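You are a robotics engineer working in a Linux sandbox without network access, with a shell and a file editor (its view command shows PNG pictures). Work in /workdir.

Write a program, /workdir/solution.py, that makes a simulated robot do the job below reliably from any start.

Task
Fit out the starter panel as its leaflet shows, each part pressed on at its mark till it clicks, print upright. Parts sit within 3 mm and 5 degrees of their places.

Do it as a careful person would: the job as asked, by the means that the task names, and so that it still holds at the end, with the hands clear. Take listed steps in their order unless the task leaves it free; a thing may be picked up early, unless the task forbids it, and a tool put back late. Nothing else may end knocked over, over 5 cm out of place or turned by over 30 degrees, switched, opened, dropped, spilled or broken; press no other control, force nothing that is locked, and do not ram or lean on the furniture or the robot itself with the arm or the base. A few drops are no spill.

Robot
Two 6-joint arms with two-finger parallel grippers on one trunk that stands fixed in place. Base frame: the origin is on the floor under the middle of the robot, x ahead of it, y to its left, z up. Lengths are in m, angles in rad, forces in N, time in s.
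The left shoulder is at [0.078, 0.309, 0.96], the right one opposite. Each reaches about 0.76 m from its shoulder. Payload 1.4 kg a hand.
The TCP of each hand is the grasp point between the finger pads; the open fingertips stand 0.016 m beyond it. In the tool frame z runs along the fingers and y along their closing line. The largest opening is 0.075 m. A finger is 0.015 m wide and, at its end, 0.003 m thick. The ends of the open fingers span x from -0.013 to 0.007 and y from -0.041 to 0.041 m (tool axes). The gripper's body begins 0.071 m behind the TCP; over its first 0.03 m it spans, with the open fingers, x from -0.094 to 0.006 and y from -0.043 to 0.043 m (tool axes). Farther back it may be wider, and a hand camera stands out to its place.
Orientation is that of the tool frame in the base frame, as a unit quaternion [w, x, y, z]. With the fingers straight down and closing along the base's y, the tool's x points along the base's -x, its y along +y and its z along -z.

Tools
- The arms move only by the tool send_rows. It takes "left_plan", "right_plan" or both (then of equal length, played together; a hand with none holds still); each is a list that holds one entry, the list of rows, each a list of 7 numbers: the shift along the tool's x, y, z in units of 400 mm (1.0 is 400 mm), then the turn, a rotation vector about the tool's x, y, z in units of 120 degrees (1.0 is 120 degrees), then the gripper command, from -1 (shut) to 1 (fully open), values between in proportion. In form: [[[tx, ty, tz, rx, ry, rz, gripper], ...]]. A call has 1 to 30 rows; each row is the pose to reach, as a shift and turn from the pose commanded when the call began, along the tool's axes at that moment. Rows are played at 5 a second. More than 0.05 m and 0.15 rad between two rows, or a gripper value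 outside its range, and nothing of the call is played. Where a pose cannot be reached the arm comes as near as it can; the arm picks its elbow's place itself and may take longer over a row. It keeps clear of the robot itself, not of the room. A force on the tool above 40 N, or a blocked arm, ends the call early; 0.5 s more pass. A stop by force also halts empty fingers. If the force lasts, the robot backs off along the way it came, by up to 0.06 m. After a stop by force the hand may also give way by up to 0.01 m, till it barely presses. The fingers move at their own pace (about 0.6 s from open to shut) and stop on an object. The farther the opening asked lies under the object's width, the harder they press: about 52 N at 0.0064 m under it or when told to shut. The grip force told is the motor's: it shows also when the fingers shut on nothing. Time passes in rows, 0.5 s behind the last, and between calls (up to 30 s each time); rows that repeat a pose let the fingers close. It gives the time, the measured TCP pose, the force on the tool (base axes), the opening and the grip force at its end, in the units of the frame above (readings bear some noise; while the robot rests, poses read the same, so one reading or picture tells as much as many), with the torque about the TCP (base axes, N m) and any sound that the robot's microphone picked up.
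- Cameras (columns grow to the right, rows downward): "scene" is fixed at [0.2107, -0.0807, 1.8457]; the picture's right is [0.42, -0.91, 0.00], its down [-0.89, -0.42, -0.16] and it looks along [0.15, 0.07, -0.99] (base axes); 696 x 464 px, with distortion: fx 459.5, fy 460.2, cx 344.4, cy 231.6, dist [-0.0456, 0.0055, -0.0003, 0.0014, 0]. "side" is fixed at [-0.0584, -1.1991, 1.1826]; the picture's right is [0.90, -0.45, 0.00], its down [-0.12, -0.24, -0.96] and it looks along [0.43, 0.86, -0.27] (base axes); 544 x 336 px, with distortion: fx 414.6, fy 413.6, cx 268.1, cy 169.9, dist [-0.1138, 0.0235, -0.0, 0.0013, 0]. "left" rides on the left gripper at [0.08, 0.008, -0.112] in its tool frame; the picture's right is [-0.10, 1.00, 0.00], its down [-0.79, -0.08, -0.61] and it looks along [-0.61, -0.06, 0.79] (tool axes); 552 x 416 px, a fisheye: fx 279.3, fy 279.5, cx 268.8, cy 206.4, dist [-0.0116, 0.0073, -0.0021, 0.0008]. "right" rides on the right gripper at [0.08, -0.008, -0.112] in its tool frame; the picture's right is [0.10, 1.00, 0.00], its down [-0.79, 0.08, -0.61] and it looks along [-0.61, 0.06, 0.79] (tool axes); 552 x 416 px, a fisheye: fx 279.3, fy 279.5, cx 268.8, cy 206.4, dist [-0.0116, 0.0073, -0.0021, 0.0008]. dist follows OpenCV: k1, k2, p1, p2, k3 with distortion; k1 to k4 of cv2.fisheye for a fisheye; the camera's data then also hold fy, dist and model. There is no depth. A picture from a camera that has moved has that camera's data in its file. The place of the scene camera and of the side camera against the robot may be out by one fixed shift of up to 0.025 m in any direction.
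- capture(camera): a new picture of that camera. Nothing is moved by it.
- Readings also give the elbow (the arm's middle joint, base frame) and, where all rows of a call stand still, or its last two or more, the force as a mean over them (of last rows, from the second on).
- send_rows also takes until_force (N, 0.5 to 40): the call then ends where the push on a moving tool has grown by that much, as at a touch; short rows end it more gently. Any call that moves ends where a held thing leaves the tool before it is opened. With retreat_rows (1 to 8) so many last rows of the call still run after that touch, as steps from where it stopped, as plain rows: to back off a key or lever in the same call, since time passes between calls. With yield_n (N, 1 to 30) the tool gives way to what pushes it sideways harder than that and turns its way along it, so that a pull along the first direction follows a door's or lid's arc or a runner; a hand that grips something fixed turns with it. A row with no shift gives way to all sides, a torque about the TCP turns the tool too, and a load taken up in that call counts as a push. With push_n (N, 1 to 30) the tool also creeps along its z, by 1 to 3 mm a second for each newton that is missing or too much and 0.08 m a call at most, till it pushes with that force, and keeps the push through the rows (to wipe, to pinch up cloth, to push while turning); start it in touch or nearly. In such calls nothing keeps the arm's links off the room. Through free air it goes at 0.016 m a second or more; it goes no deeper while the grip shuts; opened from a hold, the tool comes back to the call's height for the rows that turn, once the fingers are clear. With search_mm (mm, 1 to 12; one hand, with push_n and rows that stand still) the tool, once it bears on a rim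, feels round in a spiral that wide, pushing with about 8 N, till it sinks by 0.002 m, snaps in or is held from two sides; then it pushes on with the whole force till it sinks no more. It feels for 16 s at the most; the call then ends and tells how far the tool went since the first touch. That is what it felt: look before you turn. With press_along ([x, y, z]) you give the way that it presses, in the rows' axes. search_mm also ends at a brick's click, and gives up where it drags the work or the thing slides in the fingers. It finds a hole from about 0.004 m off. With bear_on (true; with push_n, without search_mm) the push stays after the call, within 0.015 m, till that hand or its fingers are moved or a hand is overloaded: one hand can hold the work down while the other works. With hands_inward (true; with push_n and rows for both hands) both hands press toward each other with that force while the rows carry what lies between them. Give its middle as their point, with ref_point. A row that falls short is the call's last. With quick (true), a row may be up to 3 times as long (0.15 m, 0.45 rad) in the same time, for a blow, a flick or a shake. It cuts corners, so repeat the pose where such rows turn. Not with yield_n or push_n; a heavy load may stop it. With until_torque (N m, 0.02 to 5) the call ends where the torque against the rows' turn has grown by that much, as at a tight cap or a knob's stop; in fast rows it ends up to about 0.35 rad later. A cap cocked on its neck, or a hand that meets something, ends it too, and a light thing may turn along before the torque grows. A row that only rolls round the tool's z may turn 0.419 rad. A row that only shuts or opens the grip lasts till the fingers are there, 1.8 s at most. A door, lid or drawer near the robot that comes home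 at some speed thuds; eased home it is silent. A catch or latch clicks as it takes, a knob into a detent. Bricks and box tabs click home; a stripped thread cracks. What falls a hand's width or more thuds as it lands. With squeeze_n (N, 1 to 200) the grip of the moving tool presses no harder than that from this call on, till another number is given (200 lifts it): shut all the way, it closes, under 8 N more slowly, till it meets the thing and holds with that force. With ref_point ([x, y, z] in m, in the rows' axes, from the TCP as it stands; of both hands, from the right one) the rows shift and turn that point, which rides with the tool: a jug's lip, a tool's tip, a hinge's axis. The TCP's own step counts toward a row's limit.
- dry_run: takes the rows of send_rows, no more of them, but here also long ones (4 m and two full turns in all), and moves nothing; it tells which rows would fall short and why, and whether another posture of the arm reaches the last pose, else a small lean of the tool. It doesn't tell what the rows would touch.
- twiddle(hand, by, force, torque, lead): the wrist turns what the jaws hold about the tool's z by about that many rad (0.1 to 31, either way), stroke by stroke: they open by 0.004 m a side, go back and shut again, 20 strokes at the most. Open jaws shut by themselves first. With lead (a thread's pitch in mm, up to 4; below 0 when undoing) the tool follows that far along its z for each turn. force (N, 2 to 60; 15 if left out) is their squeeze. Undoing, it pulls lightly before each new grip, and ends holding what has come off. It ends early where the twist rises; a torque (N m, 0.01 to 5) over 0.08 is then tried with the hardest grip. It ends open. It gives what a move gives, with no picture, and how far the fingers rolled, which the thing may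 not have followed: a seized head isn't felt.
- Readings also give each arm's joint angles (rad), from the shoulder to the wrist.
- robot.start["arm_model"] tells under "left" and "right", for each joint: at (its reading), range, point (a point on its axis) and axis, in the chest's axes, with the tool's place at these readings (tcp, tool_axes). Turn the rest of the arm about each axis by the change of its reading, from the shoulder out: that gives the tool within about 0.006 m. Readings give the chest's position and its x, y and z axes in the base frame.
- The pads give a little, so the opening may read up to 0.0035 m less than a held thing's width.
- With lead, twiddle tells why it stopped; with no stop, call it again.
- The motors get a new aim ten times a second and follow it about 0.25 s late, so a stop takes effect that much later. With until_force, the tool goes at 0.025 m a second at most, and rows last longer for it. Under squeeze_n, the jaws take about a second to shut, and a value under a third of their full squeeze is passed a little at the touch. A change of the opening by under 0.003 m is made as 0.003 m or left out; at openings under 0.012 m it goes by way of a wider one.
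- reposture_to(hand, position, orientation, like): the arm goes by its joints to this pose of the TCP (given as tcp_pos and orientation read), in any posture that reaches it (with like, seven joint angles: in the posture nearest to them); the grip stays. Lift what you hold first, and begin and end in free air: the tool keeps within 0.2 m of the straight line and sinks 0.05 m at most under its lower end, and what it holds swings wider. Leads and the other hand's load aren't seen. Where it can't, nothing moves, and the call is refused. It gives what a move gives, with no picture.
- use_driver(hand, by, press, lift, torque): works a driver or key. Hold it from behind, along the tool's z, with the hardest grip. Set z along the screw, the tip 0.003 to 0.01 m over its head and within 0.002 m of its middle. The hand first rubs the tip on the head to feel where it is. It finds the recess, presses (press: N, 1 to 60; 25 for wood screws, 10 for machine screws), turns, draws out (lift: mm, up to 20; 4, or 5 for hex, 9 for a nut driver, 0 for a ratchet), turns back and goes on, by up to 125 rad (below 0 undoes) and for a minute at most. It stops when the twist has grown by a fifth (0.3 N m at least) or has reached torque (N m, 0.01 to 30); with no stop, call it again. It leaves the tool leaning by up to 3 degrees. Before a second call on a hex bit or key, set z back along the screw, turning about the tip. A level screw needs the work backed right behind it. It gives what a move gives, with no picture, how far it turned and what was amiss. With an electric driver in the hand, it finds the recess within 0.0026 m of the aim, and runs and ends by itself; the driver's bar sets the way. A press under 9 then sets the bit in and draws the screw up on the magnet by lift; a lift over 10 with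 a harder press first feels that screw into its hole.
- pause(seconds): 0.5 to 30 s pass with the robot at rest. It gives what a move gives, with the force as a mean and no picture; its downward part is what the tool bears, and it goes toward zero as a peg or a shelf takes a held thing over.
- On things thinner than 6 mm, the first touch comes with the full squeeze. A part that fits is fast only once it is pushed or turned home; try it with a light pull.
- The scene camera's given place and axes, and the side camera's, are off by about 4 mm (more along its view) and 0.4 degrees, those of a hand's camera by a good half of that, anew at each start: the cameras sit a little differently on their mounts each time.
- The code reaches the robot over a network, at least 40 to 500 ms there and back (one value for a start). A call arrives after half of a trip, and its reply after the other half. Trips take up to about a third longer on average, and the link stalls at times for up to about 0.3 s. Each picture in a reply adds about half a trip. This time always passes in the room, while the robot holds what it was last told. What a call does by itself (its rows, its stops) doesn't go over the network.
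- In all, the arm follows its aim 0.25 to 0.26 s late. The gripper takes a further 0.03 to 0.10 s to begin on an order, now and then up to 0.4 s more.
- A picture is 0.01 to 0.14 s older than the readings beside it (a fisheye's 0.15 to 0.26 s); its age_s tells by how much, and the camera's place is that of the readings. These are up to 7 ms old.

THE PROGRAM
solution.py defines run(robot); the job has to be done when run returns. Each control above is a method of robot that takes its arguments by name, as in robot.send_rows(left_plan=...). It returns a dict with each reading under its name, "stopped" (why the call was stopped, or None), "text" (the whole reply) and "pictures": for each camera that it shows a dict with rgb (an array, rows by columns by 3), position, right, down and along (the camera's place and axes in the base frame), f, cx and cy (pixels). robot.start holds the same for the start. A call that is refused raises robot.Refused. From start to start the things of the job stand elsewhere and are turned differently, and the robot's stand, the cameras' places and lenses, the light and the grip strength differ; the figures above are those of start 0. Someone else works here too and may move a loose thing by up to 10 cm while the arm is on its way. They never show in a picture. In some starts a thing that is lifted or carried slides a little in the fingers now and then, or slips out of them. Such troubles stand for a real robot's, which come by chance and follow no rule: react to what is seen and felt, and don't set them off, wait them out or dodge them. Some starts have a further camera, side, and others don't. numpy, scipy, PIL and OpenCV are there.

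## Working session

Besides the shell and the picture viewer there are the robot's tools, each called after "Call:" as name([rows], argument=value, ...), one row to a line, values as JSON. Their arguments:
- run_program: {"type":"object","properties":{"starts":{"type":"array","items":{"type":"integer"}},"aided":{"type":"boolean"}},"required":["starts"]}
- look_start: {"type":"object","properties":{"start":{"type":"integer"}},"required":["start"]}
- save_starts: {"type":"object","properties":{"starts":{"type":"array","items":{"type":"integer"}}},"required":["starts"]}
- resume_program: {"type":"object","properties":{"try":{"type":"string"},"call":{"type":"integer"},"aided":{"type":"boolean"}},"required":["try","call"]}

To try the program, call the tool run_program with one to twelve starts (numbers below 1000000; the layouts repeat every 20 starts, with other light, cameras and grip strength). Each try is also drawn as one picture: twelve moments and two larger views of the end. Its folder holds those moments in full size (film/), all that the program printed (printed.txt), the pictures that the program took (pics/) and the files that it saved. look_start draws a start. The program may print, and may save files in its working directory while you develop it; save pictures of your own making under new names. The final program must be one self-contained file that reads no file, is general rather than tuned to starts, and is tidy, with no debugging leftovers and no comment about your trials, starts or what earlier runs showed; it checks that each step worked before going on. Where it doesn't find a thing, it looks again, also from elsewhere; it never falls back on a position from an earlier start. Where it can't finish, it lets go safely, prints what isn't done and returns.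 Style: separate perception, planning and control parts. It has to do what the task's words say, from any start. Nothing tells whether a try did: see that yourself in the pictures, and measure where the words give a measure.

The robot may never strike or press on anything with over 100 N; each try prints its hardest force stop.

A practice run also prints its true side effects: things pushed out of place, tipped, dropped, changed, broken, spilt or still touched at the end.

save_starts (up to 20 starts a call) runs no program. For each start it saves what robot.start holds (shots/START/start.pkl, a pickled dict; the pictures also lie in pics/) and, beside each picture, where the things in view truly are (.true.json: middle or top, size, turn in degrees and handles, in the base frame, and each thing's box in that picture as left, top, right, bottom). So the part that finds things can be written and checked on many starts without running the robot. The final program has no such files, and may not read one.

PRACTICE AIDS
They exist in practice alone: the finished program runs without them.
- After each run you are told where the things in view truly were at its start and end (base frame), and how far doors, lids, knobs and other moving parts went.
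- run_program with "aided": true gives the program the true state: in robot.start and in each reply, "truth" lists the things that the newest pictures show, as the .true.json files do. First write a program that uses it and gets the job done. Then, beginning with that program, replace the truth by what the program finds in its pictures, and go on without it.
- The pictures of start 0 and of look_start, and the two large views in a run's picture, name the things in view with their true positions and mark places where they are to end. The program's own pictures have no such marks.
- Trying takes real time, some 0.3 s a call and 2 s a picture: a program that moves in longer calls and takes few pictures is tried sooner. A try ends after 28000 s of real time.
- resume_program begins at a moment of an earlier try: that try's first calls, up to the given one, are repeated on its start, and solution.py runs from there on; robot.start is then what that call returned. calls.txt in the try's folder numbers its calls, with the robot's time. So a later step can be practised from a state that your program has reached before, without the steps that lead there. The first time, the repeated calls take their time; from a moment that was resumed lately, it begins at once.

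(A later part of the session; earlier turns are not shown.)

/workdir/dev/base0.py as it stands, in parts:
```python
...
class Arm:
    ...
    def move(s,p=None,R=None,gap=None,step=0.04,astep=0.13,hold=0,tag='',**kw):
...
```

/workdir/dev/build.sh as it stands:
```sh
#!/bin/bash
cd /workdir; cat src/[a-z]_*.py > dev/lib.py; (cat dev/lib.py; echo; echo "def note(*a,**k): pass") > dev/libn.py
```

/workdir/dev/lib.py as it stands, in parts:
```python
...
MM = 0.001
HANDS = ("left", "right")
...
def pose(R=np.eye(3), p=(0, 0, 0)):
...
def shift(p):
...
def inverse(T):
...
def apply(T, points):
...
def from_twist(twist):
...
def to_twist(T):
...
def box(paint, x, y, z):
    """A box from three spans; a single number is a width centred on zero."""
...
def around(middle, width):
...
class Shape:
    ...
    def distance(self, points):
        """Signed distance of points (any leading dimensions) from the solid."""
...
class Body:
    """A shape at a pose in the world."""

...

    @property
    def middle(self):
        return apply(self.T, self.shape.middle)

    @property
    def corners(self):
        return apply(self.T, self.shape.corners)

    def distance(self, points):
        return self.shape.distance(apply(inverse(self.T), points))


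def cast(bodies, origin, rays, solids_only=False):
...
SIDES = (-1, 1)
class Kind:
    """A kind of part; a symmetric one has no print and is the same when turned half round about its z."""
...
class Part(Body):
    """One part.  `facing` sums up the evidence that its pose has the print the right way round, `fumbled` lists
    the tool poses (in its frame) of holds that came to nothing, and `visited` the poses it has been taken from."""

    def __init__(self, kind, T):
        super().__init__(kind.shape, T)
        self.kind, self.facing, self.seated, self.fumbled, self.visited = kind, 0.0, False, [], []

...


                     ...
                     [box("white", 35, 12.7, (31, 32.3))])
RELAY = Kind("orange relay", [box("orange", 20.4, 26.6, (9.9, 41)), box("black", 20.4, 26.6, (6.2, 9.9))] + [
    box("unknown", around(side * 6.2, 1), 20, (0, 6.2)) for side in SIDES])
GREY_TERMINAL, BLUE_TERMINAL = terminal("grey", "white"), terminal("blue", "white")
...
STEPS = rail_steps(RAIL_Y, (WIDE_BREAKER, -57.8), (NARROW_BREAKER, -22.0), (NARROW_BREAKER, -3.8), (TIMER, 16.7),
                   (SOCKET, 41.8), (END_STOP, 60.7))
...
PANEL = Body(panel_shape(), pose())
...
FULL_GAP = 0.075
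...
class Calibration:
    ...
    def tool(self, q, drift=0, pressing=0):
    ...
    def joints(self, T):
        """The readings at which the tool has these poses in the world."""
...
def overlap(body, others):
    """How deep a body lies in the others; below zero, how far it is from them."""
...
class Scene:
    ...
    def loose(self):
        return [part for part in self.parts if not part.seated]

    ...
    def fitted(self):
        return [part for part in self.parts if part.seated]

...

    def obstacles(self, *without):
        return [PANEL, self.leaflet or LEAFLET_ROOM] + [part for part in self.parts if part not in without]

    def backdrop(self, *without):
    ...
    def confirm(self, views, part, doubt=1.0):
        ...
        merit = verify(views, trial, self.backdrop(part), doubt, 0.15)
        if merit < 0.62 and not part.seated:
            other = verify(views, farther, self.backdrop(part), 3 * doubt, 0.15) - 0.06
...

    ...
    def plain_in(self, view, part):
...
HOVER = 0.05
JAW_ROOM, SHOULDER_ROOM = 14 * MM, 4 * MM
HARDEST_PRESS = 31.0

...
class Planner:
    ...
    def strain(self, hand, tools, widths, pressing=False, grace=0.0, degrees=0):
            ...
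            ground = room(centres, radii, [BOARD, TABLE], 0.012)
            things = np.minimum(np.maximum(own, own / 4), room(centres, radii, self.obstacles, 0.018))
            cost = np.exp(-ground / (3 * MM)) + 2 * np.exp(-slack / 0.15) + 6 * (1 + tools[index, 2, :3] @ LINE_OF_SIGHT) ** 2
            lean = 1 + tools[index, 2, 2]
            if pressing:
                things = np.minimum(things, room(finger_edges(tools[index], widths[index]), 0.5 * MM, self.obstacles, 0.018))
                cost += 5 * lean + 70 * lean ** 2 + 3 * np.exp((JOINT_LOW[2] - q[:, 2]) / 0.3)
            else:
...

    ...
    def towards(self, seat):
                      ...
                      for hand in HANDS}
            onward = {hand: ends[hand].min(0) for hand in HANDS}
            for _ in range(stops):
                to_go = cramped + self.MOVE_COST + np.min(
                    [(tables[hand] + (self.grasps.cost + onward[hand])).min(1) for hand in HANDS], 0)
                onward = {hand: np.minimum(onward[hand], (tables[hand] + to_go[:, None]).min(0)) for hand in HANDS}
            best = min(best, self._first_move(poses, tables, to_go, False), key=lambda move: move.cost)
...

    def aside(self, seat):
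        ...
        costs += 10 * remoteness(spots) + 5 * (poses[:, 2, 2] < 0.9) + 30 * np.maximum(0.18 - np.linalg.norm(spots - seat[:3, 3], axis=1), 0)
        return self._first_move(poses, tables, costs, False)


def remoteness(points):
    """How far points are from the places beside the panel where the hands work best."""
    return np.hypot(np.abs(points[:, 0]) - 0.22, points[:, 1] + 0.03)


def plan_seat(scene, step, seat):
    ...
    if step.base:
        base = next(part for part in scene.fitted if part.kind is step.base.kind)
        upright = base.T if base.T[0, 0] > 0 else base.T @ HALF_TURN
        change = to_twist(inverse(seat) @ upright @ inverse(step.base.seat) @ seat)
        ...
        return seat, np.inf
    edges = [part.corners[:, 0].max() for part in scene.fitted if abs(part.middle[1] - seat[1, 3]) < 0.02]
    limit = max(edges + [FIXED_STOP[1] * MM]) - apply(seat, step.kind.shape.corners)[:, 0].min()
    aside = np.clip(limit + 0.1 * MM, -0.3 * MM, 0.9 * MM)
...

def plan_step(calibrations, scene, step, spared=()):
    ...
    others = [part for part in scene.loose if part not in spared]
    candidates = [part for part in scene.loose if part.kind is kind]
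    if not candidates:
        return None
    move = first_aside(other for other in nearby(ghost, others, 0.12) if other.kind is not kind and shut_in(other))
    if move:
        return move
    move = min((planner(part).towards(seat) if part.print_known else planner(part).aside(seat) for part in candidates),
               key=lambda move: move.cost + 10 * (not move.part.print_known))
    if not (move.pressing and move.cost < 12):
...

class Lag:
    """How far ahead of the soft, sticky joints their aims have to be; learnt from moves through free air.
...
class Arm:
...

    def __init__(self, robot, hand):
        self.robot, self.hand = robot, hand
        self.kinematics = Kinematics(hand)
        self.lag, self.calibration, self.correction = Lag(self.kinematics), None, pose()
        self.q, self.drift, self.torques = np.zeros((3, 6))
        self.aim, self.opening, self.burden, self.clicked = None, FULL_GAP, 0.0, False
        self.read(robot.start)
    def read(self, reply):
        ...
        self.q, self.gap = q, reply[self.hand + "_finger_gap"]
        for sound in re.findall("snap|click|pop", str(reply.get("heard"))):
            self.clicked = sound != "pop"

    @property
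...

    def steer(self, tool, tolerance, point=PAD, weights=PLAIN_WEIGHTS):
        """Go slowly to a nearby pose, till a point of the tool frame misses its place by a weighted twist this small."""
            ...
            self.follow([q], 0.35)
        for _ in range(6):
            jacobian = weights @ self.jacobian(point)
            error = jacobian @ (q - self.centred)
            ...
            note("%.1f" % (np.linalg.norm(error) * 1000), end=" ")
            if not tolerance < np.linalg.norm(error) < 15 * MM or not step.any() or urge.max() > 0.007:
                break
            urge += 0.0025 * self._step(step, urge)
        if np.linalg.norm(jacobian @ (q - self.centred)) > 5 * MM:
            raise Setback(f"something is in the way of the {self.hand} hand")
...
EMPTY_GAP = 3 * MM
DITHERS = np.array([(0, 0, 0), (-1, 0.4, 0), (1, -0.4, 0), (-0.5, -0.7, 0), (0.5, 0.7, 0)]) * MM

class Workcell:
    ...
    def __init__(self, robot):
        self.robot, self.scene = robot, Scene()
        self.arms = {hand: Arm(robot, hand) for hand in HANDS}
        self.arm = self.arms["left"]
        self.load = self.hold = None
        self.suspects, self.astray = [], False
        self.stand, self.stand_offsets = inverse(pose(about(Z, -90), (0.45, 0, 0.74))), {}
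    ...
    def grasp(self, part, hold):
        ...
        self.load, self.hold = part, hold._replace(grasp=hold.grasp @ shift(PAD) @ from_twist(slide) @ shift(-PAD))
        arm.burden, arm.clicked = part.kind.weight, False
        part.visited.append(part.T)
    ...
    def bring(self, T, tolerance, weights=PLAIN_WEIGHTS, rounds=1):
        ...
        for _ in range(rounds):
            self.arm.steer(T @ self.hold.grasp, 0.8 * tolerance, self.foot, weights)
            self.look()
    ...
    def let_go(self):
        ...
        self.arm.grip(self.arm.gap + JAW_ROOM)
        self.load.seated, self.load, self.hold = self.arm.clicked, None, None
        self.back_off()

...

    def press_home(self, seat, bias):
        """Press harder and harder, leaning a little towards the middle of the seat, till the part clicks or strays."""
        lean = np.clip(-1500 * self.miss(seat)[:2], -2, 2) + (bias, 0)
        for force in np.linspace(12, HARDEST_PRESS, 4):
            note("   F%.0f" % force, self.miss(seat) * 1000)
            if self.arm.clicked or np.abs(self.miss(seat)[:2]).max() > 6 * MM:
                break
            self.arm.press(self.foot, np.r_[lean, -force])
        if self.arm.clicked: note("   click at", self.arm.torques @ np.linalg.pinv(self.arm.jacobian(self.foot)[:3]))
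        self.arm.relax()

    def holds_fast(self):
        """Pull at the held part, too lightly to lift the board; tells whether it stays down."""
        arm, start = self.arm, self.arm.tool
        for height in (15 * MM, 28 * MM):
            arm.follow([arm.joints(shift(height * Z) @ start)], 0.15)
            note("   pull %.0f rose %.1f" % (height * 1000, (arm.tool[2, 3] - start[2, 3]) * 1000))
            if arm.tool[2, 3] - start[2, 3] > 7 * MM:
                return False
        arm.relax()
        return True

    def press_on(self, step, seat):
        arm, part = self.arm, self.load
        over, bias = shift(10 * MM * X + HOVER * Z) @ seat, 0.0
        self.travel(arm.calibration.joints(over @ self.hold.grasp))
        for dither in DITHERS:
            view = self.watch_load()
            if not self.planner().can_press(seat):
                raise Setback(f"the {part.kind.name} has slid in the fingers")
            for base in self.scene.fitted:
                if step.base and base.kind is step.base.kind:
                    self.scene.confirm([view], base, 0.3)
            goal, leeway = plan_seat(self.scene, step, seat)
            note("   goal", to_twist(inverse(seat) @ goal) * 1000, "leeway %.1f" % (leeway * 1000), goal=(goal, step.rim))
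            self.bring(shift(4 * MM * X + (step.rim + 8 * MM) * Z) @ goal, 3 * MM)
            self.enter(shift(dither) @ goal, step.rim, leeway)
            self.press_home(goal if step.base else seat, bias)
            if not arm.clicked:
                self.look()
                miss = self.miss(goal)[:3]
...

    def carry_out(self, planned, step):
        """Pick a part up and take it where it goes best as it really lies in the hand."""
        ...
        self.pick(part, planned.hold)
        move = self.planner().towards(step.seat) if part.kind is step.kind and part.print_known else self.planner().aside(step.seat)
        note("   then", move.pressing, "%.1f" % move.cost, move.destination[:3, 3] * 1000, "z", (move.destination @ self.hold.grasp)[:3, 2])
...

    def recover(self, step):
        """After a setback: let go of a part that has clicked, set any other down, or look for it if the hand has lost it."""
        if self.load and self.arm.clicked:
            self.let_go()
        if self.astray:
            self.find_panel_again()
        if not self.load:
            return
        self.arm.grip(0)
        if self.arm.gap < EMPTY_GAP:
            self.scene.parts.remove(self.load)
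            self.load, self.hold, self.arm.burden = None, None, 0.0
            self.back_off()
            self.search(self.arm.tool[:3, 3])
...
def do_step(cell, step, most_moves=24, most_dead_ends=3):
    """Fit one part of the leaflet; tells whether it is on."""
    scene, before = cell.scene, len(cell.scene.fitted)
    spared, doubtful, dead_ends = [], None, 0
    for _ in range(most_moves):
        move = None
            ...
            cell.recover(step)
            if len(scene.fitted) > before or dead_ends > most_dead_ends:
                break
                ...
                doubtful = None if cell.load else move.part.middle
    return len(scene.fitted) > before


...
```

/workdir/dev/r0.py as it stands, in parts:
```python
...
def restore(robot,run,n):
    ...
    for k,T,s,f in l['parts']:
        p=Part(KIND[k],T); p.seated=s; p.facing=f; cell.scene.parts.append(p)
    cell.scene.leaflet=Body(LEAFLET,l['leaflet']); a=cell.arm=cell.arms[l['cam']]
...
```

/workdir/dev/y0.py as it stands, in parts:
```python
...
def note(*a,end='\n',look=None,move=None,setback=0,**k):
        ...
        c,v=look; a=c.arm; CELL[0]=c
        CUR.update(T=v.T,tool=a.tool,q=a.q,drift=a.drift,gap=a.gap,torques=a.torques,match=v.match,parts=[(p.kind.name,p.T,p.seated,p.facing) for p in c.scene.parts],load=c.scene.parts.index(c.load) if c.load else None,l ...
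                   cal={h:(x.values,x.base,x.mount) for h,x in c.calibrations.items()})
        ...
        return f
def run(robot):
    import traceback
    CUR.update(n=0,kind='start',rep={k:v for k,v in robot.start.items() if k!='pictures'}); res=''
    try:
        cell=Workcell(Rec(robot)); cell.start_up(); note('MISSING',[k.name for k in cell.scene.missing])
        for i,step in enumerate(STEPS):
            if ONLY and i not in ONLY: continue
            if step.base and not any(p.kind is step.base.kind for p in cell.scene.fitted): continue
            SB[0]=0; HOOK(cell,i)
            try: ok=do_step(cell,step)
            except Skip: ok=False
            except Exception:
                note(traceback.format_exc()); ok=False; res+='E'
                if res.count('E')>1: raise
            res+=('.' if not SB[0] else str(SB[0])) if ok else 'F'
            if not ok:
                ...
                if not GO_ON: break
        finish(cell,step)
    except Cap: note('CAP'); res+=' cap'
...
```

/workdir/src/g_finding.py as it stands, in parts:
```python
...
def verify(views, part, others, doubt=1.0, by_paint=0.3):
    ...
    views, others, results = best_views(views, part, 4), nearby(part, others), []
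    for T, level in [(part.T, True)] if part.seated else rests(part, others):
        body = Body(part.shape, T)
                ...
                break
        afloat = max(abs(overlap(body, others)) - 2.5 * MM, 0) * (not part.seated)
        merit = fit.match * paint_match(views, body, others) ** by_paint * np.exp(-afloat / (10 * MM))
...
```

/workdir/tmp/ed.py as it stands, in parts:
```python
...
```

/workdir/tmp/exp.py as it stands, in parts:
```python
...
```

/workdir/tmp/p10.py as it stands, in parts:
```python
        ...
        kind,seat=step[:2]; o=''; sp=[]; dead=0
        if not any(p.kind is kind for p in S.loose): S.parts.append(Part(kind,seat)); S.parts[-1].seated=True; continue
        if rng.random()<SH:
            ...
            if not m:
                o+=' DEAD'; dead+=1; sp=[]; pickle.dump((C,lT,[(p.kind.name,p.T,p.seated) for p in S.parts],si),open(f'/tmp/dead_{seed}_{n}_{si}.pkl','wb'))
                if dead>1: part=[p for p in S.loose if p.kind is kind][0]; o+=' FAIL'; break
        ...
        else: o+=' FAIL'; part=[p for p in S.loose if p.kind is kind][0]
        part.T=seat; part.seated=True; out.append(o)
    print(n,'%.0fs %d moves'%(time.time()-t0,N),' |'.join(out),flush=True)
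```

```bash
cd /workdir/tmp && cp -r ../src /workdir/old/src_016b 2>/dev/null; (python p10.py 1 0.0 4 20 41 42 44 45 > /tmp/p10_old.txt 2>&1 &) ; sleep 8; cat > x.py <<'EOF'
from ed import *
sub('c_','''    """One part.  `facing` sums up the evidence that its pose has the print the right way round, `fumbled` lists
    the tool poses (in its frame) of holds that came to nothing, and `visited` the poses it has been taken from."""''',
'''    """One part.  `step` is the step that it has been fitted for, `facing` sums up the evidence that its pose has the
    print the right way round, `fumbled` lists the tool poses (in its frame) of holds that came to nothing, and
    `visited` the poses it has been taken from."""''')
sub('c_','self.kind, self.facing, self.seated, self.fumbled, self.visited = kind, 0.0, False, [], []','self.kind, self.step, self.facing, self.fumbled, self.visited = kind, None, 0.0, [], []')
sub('c_','''RELAY = Kind("orange relay", [box("orange", 20.4, 26.6, (9.9, 41)), box("black", 20.4, 26.6, (6.2, 9.9))] + [
    box("unknown", around(side * 6.2, 1), 20, (0, 6.2)) for side in SIDES])''',
'''RELAY = Kind("orange relay", [box("orange", 20.4, 26.6, (9.9, 41)), box("black", 20.4, 26.6, (6.2, 9.9)),
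                              box("unknown", 13.4, 20, (0, 6.2))])''')
sub('g_f','if part.seated else','if part.step else'); sub('g_f','(not part.seated)','(not part.step)')
sub('g_s','if not part.seated]','if not part.step]'); sub('g_s','if part.seated]','if part.step]'); sub('g_s','and not part.seated:','and not part.step:')
sub('g_s','''    def obstacles(self, *without):
        return [PANEL, self.leaflet or LEAFLET_ROOM] + [part for part in self.parts if part not in without]
''','''    @property
    def open_steps(self):
        return [step for step in STEPS if not self.fitted_for(step)]

    def fitted_for(self, step):
        return next((part for part in self.parts if part.step is step), None)

    def obstacles(self, *without):
        """Fitted parts count as being right on their seats, which is truer than any picture shows them."""
        return [PANEL, self.leaflet or LEAFLET_ROOM] + [
            Body(part.shape, part.step.seat) if part.step else part for part in self.parts if part not in without]
''')
sub('i_','''        base = next(part for part in scene.fitted if part.kind is step.base.kind)
''','''        base = scene.fitted_for(step.base)
''')
sub('i_','''    edges = [part.corners[:, 0].max() for part in scene.fitted if abs(part.middle[1] - seat[1, 3]) < 0.02]
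''','''    edges = [(part.corners[:, 0].max() + apply(part.step.seat, part.shape.high)[0]) / 2
             for part in scene.fitted if abs(part.middle[1] - seat[1, 3]) < 0.02]
''')
sub('i_','''            things = np.minimum(np.maximum(own, own / 4), room(centres, radii, self.obstacles, 0.018))
''','''            sunk = pressing * FINGER_SLIP * Z
            things = np.minimum(np.maximum(own, own / 4), room(centres - sunk, radii, self.obstacles, 0.018))
''')
sub('i_','''                things = np.minimum(things, room(finger_edges(tools[index], widths[index]), 0.5 * MM, self.obstacles, 0.018))
''','''                edges = finger_edges(tools[index], widths[index])
                things = np.minimum(things, room(edges - sunk, 0.5 * MM, self.obstacles, 0.018))
''')
sub('i_','''JAW_ROOM, SHOULDER_ROOM = 14 * MM, 4 * MM
''','''JAW_ROOM, SHOULDER_ROOM, FINGER_SLIP = 14 * MM, 4 * MM, 3 * MM
''')
# ---- arm
sub('k_','''class Lag:''','''class Ear:
    """Counts the parts that were heard to click home, less those that were heard to pop off."""

    def __init__(self):
        self.count = 0

    def listen(self, reply):
        for sound in re.findall("snap|click|pop", str(reply.get("heard"))):
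            self.count += -1 if sound == "pop" else 1


class Lag:''')
sub('k_','''    def __init__(self, robot, hand):
        self.robot, self.hand = robot, hand
''','''    def __init__(self, robot, hand, ear):
        self.robot, self.hand, self.ear = robot, hand, ear
''')
sub('k_','self.aim, self.opening, self.burden, self.clicked = None, FULL_GAP, 0.0, False','self.aim, self.opening, self.burden = None, FULL_GAP, 0.0')
sub('k_','''        for sound in re.findall("snap|click|pop", str(reply.get("heard"))):
            self.clicked = sound != "pop"
''','''        self.ear.listen(reply)
''')
sub('k_','def steer(self, tool, tolerance, point=PAD, weights=PLAIN_WEIGHTS):','def steer(self, tool, tolerance, limit=5 * MM, point=PAD, weights=PLAIN_WEIGHTS):')
sub('k_','''        for _ in range(6):
            jacobian = weights''','''        for enough in [tolerance] * 6 + [max(tolerance, 3 * MM)] * 4:
            jacobian = weights''')
sub('k_','if not tolerance < np.linalg.norm(error) < 15 * MM','if not enough < np.linalg.norm(error) < 15 * MM')
sub('k_','(q - self.centred)) > 5 * MM:','(q - self.centred)) > limit:')
# ---- skills
sub('l_','''        self.robot, self.scene = robot, Scene()
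        self.arms = {hand: Arm(robot, hand) for hand in HANDS}''','''        self.robot, self.scene, self.ear = robot, Scene(), Ear()
        self.arms = {hand: Arm(robot, hand, self.ear) for hand in HANDS}''')
sub('l_','''    @property
    def calibrations(self):''','''    @property
    def clicks(self):
        """Above zero once the held part has clicked, below zero if a fitted part has come off."""
        return self.ear.count - len(self.scene.fitted)

    @property
    def calibrations(self):''')
sub('l_','arm.burden, arm.clicked = part.kind.weight, False','arm.burden = part.kind.weight')
sub('l_','0.8 * tolerance, self.foot, weights)','0.8 * tolerance, 8 * MM, self.foot, weights)')
sub('l_','''        self.load.seated, self.load, self.hold = self.arm.clicked, None, None
''','''        self.load = self.hold = None
''')
between('l_','    def press_home(','    def carry_out(','''    def press_home(self, seat, bias):
        """Press harder and harder, leaning a little towards the middle of the seat, till the part clicks or strays."""
        lean = np.clip(-1500 * self.miss(seat)[:2], -2, 2) + (bias, 0)
        for force in np.linspace(12, HARDEST_PRESS, 4):
            note("   F%.0f" % force, self.miss(seat) * 1000)
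            if self.clicks or np.abs(self.miss(seat)[:2]).max() > 6 * MM:
                break
            self.arm.press(self.foot, np.r_[lean, -force])
        note(*["   click at", self.arm.torques @ np.linalg.pinv(self.arm.jacobian(self.foot)[:3])] * (self.clicks > 0))
        self.arm.relax()

    def stays_down(self, height):
        """Pull at the held part by aiming the soft arm that much higher; tells whether the part holds against that."""
        arm, start = self.arm, self.arm.tool
        arm.follow([arm.joints(shift(height * Z) @ start)], 0.2)
        note("   pull %.0f rose %.1f" % (height * 1000, (arm.tool[2, 3] - start[2, 3]) * 1000))
        if arm.tool[2, 3] - start[2, 3] > 4 * MM + height / 5:
            return False
        arm.relax()
        return True

    def grip_higher(self):
        """Take a part that has caught on its seat a little higher up, in case the fingertips stand on something."""
        arm = self.arm
        arm.grip(arm.gap + 6 * MM)
        with contextlib.suppress(Setback):
            arm.steer(shift(5 * MM * Z) @ self.load.T @ self.hold.grasp, 1.5 * MM)
        arm.grip(0)
        note("   HIGHER", to_twist(inverse(self.hold.grasp) @ inverse(self.load.T) @ arm.tool) * 1000, arm.gap)
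        slide = to_twist(inverse(self.load.T @ self.hold.grasp) @ arm.tool) * (1, 0, 1, 0, 1, 0)
        self.hold = self.hold._replace(grasp=self.hold.grasp @ from_twist(slide))

    def press_on(self, step, seat):
        """Press the held part on till it clicks; where it doesn't, lift it off and try again a little to the side."""
        arm, part = self.arm, self.load
        over, bias = shift(10 * MM * X + HOVER * Z) @ seat, 0.0
        allowance = THIN_ALLOWANCE * (arm.hand == "left" and part.shape.size[0] < 13 * MM)
        self.travel(arm.calibration.joints(over @ self.hold.grasp))
        for dither in DITHERS:
            self.ear.count -= max(self.clicks, 0)
            if self.clicks:
                raise Setback("a fitted part has come off")
            view = self.watch_load()
            if not self.planner().can_press(seat):
                raise Setback(f"the {part.kind.name} has slid in the fingers")
            if step.base:
                self.scene.confirm([view], self.scene.fitted_for(step.base), 0.3)
            goal, leeway = plan_seat(self.scene, step, seat)
            middle = goal if step.base else shift(allowance) @ seat
            note("   goal", to_twist(inverse(seat) @ goal) * 1000, "leeway %.1f" % (leeway * 1000), goal=(goal, step.rim))
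            self.bring(shift(4 * MM * X + (step.rim + 8 * MM) * Z) @ goal, 3 * MM)
            self.enter(shift(dither + allowance) @ goal, step.rim, leeway)
            self.press_home(middle, bias)
            if self.clicks > 0:
                break
            self.look()
            miss = self.miss(goal)[:3]
            note("   stuck", self.miss(goal) * 1000, "bias %.1f" % bias)
            if miss[2] < step.rim - 2.5 * MM:
                bias = np.clip(bias - 1500 * miss[0], -4, 2)
            if np.abs(miss).max() < 3.5 * MM and not self.clicks and self.stays_down(15 * MM):
                self.grip_higher()
                self.press_home(middle, bias)
            if self.clicks > 0 or self.stays_down(HOVER):
                break
            arm.follow([arm.joints(over @ self.hold.grasp)], 0.35)
        else:
            raise Setback(f"the {part.kind.name} didn't click")
        part.T, part.step = goal, step
        self.ear.count = len(self.scene.fitted)
        self.let_go()
        self.check_seated(part)
        note("   SEATED", part.kind.name, to_twist(shift(-seat[:3, 3]) @ part.T @ pose(seat[:3, :3].T)) * 1000)

    def check_seated(self, part):
        """Look whether a part that has clicked has stayed on, from above if the hand hides it."""
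        if not self.scene.confirm([self.look()], part):
            views = self.scan(self.arm.hand, part.middle[:2] + np.outer(SIDES, (0.04, 0.02)))
            if any(self.scene.plain_in(view, part) for view in views) and not self.scene.confirm(views, part):
                part.step = None
                self.ear.count = len(self.scene.fitted)
                raise Setback(f"the {part.kind.name} came off again")

''')
between('l_','    def recover(self, step):','        if not self.load:\n            return\n','''    def recover(self, step):
        """Put things straight between two moves: let go of a part that has clicked, count the fitted part next to
        the work as loose if one has popped, set any other part down, or look for it if the hand has lost it."""
        if self.load and self.clicks > 0 and np.abs(self.miss(step.seat)[:3]).max() < 10 * MM:
            self.load.step = step
        if self.load and self.load.step:
            self.let_go()
        while self.clicks < 0 and self.scene.fitted:
            note("  BLAME")
            min(self.scene.fitted, key=lambda part: part.distance(apply(step.seat, step.kind.shape.middle))).step = None
        if self.astray:
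            self.find_panel_again()
''')
sub('l_','''DITHERS = ''','''THIN_ALLOWANCE = 0.4 * MM * X  # for the left arm, which draws thin parts a little its way as it presses
DITHERS = ''')
sub('l_','''    """Fit one part of the leaflet; tells whether it is on."""
    scene, before = cell.scene, len(cell.scene.fitted)
    spared, doubtful, dead_ends = [], None, 0
''','''    """Work at one step of the leaflet till it is done or an earlier one has come undone; tells whether it came to that."""
    scene, before = cell.scene, cell.scene.fitted
    spared, doubtful, dead_ends = [], None, 0
''')
sub('l_','if len(scene.fitted) > before or dead_ends','if scene.fitted != before or dead_ends')
sub('l_','    return len(scene.fitted) > before\n','    return scene.fitted != before\n')
between('l_','def run(robot):',None,'''def run(robot):
    cell, step = Workcell(robot), STEPS[0]
    try:
        cell.start_up()
    except Setback as setback:
        print(f"Looking over the table: {setback}.")
    else:
        for _ in range(2 * len(STEPS)):
            step = cell.scene.open_steps[0]
            if not do_step(cell, step) or not cell.scene.open_steps:
                break
        finish(cell, step)
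    left = ", ".join(step.kind.name for step in cell.scene.open_steps)
    print(f"Not fitted: {left}." if left else "The panel is fitted out.")
''')
sub('i_','''if other.kind is not kind and shut_in(other))''','''if other.kind is not kind and shut_in(other))''')
sub('dev/y0.py','(p.kind.name,p.T,p.seated,p.facing)','(p.kind.name,p.T,bool(p.step),p.facing)')
EOF
python x.py; grep -n "def overlap" -A12 ../src/g_finding.py; grep -n "def clash" -A8 ../src/g_finding.py; grep -n "def nearby" -A5 ../src/*.py; cat sv.py | head -30
```

```text
199:def overlap(body, others):
200-    """How deep a body lies in the others; below zero, how far it is from them."""
201-    shape = body.shape
202-    points = apply(body.T, np.vstack([shape.edge_points, 0.7 * shape.edge_points + 0.3 * shape.middle, shape.corners]))
203-    return -min([other.distance(points).min() for other in nearby(body, others, 0.02)] + [0.02])
204-
205-
206-def clash(part, other):
207-    """Whether a part can't be where it seems to be, because another body is there."""
208-    inside = np.abs(apply(inverse(other.T), part.middle) - other.shape.middle) < other.shape.size / 2 - 2 * MM
209-    return overlap(part, [other]) > 3.5 * MM or other.shape is COVER.shape and inside.all()
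210-
211-
206:def clash(part, other):
207-    """Whether a part can't be where it seems to be, because another body is there."""
208-    inside = np.abs(apply(inverse(other.T), part.middle) - other.shape.middle) < other.shape.size / 2 - 2 * MM
209-    return overlap(part, [other]) > 3.5 * MM or other.shape is COVER.shape and inside.all()
210-
211-
212-def rests(part, others):
213-    """The poses like a part's own in which it may be at rest, and whether each is level: on the board,
214-    on the table, leaning on the board's edge, or as it is if something else may prop it up."""
../src/g_finding.py:195:def nearby(body, others, reach=0.1):
../src/g_finding.py-196-    return [other for other in others if other is not body and other.distance(body.middle) < body.shape.radius + reach]
../src/g_finding.py-197-
../src/g_finding.py-198-
../src/g_finding.py-199-def overlap(body, others):
../src/g_finding.py-200-    """How deep a body lies in the others; below zero, how far it is from them."""
import os; os.environ['OPENBLAS_NUM_THREADS']='1'
import sys,pickle,time; sys.path[:0]=['/workdir/dev','/workdir/tmp']
from libn import *
from data import mont
np.set_printoptions(suppress=True,linewidth=200,precision=2)
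NAMES={'wide breaker':WIDE_BREAKER,'narrow breaker':NARROW_BREAKER,'blue timer':TIMER,'relay socket':SOCKET,'end stop':END_STOP,'rail contactor':CONTACTOR,'overload relay':OVERLOAD,'grey terminal':GREY_TERMINAL,'blue terminal':BLUE_TERMINAL,'green terminal':GREEN_TERMINAL,'orange relay':RELAY,'black contact block':CONTACT_BLOCK}
def load(run):
    L=pickle.load(open(f'/workdir/runs/{run}/log.pkl','rb')); V=[]
    for l in L:
        if l['kind']=='cap' and 'T' in l:
            v=View(l['rep']['pictures'][l['cam']],l['T'] if l['match']>.42 else l['T0']); v.block_hand(l['tool'] if l['match']>.42 else l['T0']@inverse(l['T'])@l['tool'],l['prev'][l['cam']+'_finger_gap']); v.l=l
            if l['match']>.42 or l['tag']!='cal': V.append(v)
    tr=L[0]['rep']['truth']; c=[t for t in tr if t['name']=='rail contactor'][0]['centre']
    W=pose(about(Z,-90),(c[0]+.055,c[1]-.185,.733))
    return V,[(NAMES[t['name']],apply(inverse(W),t['centre']),t) for t in tr],L
def overlay(v,bodies,others=(),crop=None,scale=2):
    o=Outline(v,bodies,others); uv=v.project(o.points)
    if crop is None:
        c=v.project(bodies[0].middle).astype(int); crop=(c[0]-70,c[1]-70,140,140)
    x,y,w,h=crop
    im=cv2.warpAffine(v.rgb.clip(0,255).astype('u1'),np.array([[scale,0,-x*scale],[0,scale,-y*scale]],float),(int(w*scale),int(h*scale)),flags=cv2.INTER_CUBIC)
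    for u in (uv-(x,y))*scale: cv2.circle(im,tuple((u*8).round().astype(int)),6,(255,0,255),-1,cv2.LINE_AA,3)
    return im
KIND={s[0].name:s[0] for s in STEPS}
def gt(run):
    B=[]
    for n,T,m in pickle.load(open('/workdir/tmp/gt.pkl','rb'))[run]:
        b=Body(KIND[n].shape,T); b.kind=KIND[n]; B.append(b)
    return B
RUNS=sorted(r for r in os.listdir('/workdir/runs') if r.startswith('009'))
```

```bash
cd /workdir/tmp && cat > x.py <<'EOF'
from ed import *
sub('l_','''            if np.abs(miss).max() < 3.5 * MM and not self.clicks and self.stays_down(15 * MM):
                self.grip_higher()
                self.press_home(middle, bias)
            if self.clicks > 0 or self.stays_down(HOVER):
                break
''','''            if np.abs(miss).max() < 3.5 * MM and self.stays_down(15 * MM):
                self.grip_higher()
                self.press_home(middle, bias)
                if self.clicks > 0 or self.stays_down(HOVER):
                    break
''')
sub('l_','''        part.T, part.step = goal, step
        self.ear.count = len(self.scene.fitted)
        self.let_go()
''','''        self.leave_on(step)
''')
sub('l_','''    def check_seated(self''','''    def leave_on(self, step):
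        """Let go of the held part, which is fast on its seat."""
        self.load.T, self.load.step = step.seat, step
        self.ear.count = len(self.scene.fitted)
        self.let_go()

    def check_seated(self''')
sub('l_','''                part.step = None
                self.ear.count = len(self.scene.fitted)
''','''                part.step = None
''')
sub('l_','''        if self.load and self.clicks > 0 and np.abs(self.miss(step.seat)[:3]).max() < 10 * MM:
            self.load.step = step
        if self.load and self.load.step:
            self.let_go()
''','''        if self.load and (self.load.step or self.clicks > 0 and np.abs(self.miss(step.seat)[:3]).max() < 10 * MM):
            self.leave_on(step)
''')
sub('l_','''self.planner().towards(step.seat) if part.kind is step.kind and part.print_known else self.planner().aside(step.seat)''','self.planner().onward(step)')
sub('i_','''        return self._first_move(poses, tables, costs, False)

''','''        return self._first_move(poses, tables, costs, False)

    def onward(self, step):
        """Towards a step's seat if the part is the one for it and its print has been read, else aside."""
        return self.towards(step.seat) if self.part.kind is step.kind and self.part.print_known else self.aside(step.seat)

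''')
sub('i_','''    candidates = [part for part in scene.loose if part.kind is kind]
''','''    candidates = [part for part in scene.loose if overlap(part, [ghost]) > MM] or [part for part in scene.loose if part.kind is kind]
''')
sub('i_','''    move = min((planner(part).towards(seat) if part.print_known else planner(part).aside(seat) for part in candidates),
               key=lambda move: move.cost + 10 * (not move.part.print_known))''','''    move = min((planner(part).onward(step) for part in candidates), key=lambda move: move.cost + 10 * (not move.part.print_known))''')
sub('i_','''            onward = {hand: ends[hand].min(0) for hand in HANDS}''','''            ahead = {hand: ends[hand].min(0) for hand in HANDS}''')
sub('i_','self.grasps.cost + onward[hand]','self.grasps.cost + ahead[hand]')
sub('i_','onward = {hand: np.minimum(onward[hand],','ahead = {hand: np.minimum(ahead[hand],')
sub('tmp/p10.py','S.parts[-1].seated=True','S.parts[-1].step=step'); sub('tmp/p10.py','p.seated)','bool(p.step))'); sub('tmp/p10.py','part.seated=True','part.step=step')
STEPOF="p.step=min(STEPS,key=lambda st:np.linalg.norm(st.seat[:3,3]-T[:3,3])) if s else None"
sub('tmp/lg.py','p.seated=s',STEPOF); sub('dev/r0.py','p.seated=s',STEPOF)
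between('dev/y0.py','        for i,step in enumerate(STEPS):','        finish(cell,step)','''        skipped=[]
        for _ in range(34):
            todo=[i for i,s in enumerate(STEPS) if not cell.scene.fitted_for(s) and i not in skipped and (not ONLY or i in ONLY) and not (s.base and not cell.scene.fitted_for(s.base))]
            if not todo: break
            i=todo[0]; step=STEPS[i]
            SB[0]=0; HOOK(cell,i)
            try: ok=do_step(cell,step)
            except Skip: ok=False
            except Exception:
                note(traceback.format_exc()); ok=False; res+='E'
                if res.count('E')>1: raise
            res+=('<' if not cell.scene.fitted_for(step) else '.' if not SB[0] else str(SB[0])) if ok else 'F'
            if not ok:
                note('FAILED',i); skipped.append(i)
                if not GO_ON: break
''')
EOF
python x.py; sleep 420; cat /tmp/p10_old.txt
```

```text
4 103s 30 moves  ^L4/15 | ^L6/6 | ^L7/15 | _L17 _L14 ^L7/14 | _L17 ^R6/15 | _R17 ^R5/6 | ^L3/0 | ^R6/7 | ^R8 ^L5/0 | ^R9 ^L5/0 | _R18 _L14 ^L5/0 | _R18 _L14 ^L5/1 | _R17/44 | _R23 _R19/44 | ^R4/0 | _R15 _R12 ^R4/13 | ^L9/7
20 107s 38 moves  _L36 _L21 _R15 ^R7/29 | ^L18 ^R14 ^R7/22 | ^L12 ^R8/22 | ^L16 ^L16 ^R14 ^R6/23 | ^L18 ^R14 ^R5/7 | ^R6/7 | ^L4/0 | ^R5/21 | _R16/36 | _L18 ^L7/16 | _R19 _R15/38 | _R17 _R13 ^R5/8 | _R17 _R13 ^R5/8 | _R19 _R14 ^R5/0 | ^R5/6 | _R18 _R13 ^R5/15 | ^R11/22
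41 127s 34 moves  _L17 _R12 ^R5/20 | ^L8/16 | ^L9 ^R5/7 | _L16 ^R4/0 | ^R5/14 | ^R5/7 | ^L3/0 | ^R6/8 | _R18 _L14 ^L5/1 | _R19 _L14 ^L5/0 | _L20 _L14 ^L6/1 | _R12 ^R5/14 | _R17 _R13 ^R5/8 | _R24 _R18x ^R5/7 | ^R4/0 | _R14 _R11 ^R3/7 | ^L9/6
42 104s 29 moves  _R23 _R14 _R10 ^L5/14 | ^L8/13 | ^L9/22 | ^L9/21 | ^R9 ^R5/8 | _R19 _R14 ^R5/6 | ^L3/0 | ^R6/7 | ^R3 ^L5/1 | ^R8/30 | ^R6/21 | en_R12 ^R6/15 | _R14 ^R5/15 | _L23 _R18x _R21/45 | ^R3/0 | _R14 ^R3/8 | ^L9/7
```

```bash
cd /workdir/tmp && bash ../dev/build.sh && timeout 570 python p10.py 1 0.0 4 20 41 42 44 45 > /tmp/p10_new.txt 2>&1; cat /tmp/p10_new.txt; tail -2 /tmp/p10_old.txt
```

```text
4 122s 30 moves  ^L4/15 | ^L6/6 | ^L7/15 | _L17 _L14 ^L7/14 | _L17 ^R6/15 | _R19 ^R7/15 | ^L3/0 | ^R6/7 | ^R8 ^L5/0 | ^R9 ^L5/0 | _R18 _L14 ^L5/0 | _R18 _L14 ^L5/1 | _R17/44 | _R23 _R19/44 | ^R4/8 | _R15 _R12 ^R4/13 | ^L9/7
20 138s 38 moves  _L36 _L21 _R15 ^R7/29 | ^L18 ^R14 ^R7/22 | ^L12 ^R8/22 | ^L16 ^L16 ^R14 ^R6/23 | ^L19 ^R15 ^R5/7 | ^R8/0 | ^L4/0 | ^R5/21 | _R16/36 | _L18 ^L8/16 | _R19 _R15/38 | _R17 _R13 ^R5/8 | _R17 _R13 ^R5/8 | _R19 _R14 ^R5/0 | ^R5/6 | _R17 _R13 ^R5/15 | ^R15/14
41 147s 34 moves  _L17 _R12 ^R5/20 | ^L8/16 | ^L9 ^R5/7 | _L16 ^R4/0 | ^R6/14 | ^R5/0 | ^L3/0 | ^R6/1 | _R18 _L14 ^L5/1 | _R19 _L14 ^L5/0 | _L20 _L14 ^L6/1 | _R12 ^R5/14 | _R17 _R13 ^R5/8 | _R24 _R18x ^R5/7 | ^R4/0 | _R14 _R11 ^R3/7 | ^L9/6
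42 111s 29 moves  _R23 _R14 _R10 ^L5/14 | ^L8/13 | ^L9/22 | ^L9/21 | ^R9 ^R5/8 | _R19 _R15 ^R5/0 | ^L3/0 | ^R6/0 | ^R3 ^L5/1 | ^R8/30 | ^R6/21 | en_R12 ^R6/15 | _R14 ^R5/15 | _L23 _R18x _R21/45 | ^R4/0 | _R14 ^R3/8 | ^L9/7
44 111s 30 moves  ^L4/15 | ^L6/6 | ^L7/15 | _L17 _L14 ^L7/15 | _L17 ^R6/14 | _R17 ^R5/6 | ^L3/1 | ^R6/8 | ^R8 ^L5/1 | ^R9 ^L5/0 | _R18 _L14 ^L5/1 | _R18 _L14 ^L5/1 | _R17/46 | _R23 _R19/45 | ^R4/2 | _R15 _R12 ^R4/16 | ^L9/8
45 147s 35 moves  _L20 _L13 ^L3/8 | ^L7/6 | ^L7/15 | _L14 ^L8/16 | ^L13 ^R6/22 | ^R6/22 | ^L3/0 | _R16 _L10 ^L3/0 | _L17 _L14 ^L5/0 | _R18 _L14 ^L5/0 | _L19 _L14 ^L5/0 | _R16 ^R7 ^L5/0 | _R16 ^L5/0 | _R22 ^R8 ^L5/1 | ^R6/15 | _R13 ^R5/24 | ^L9/7
```

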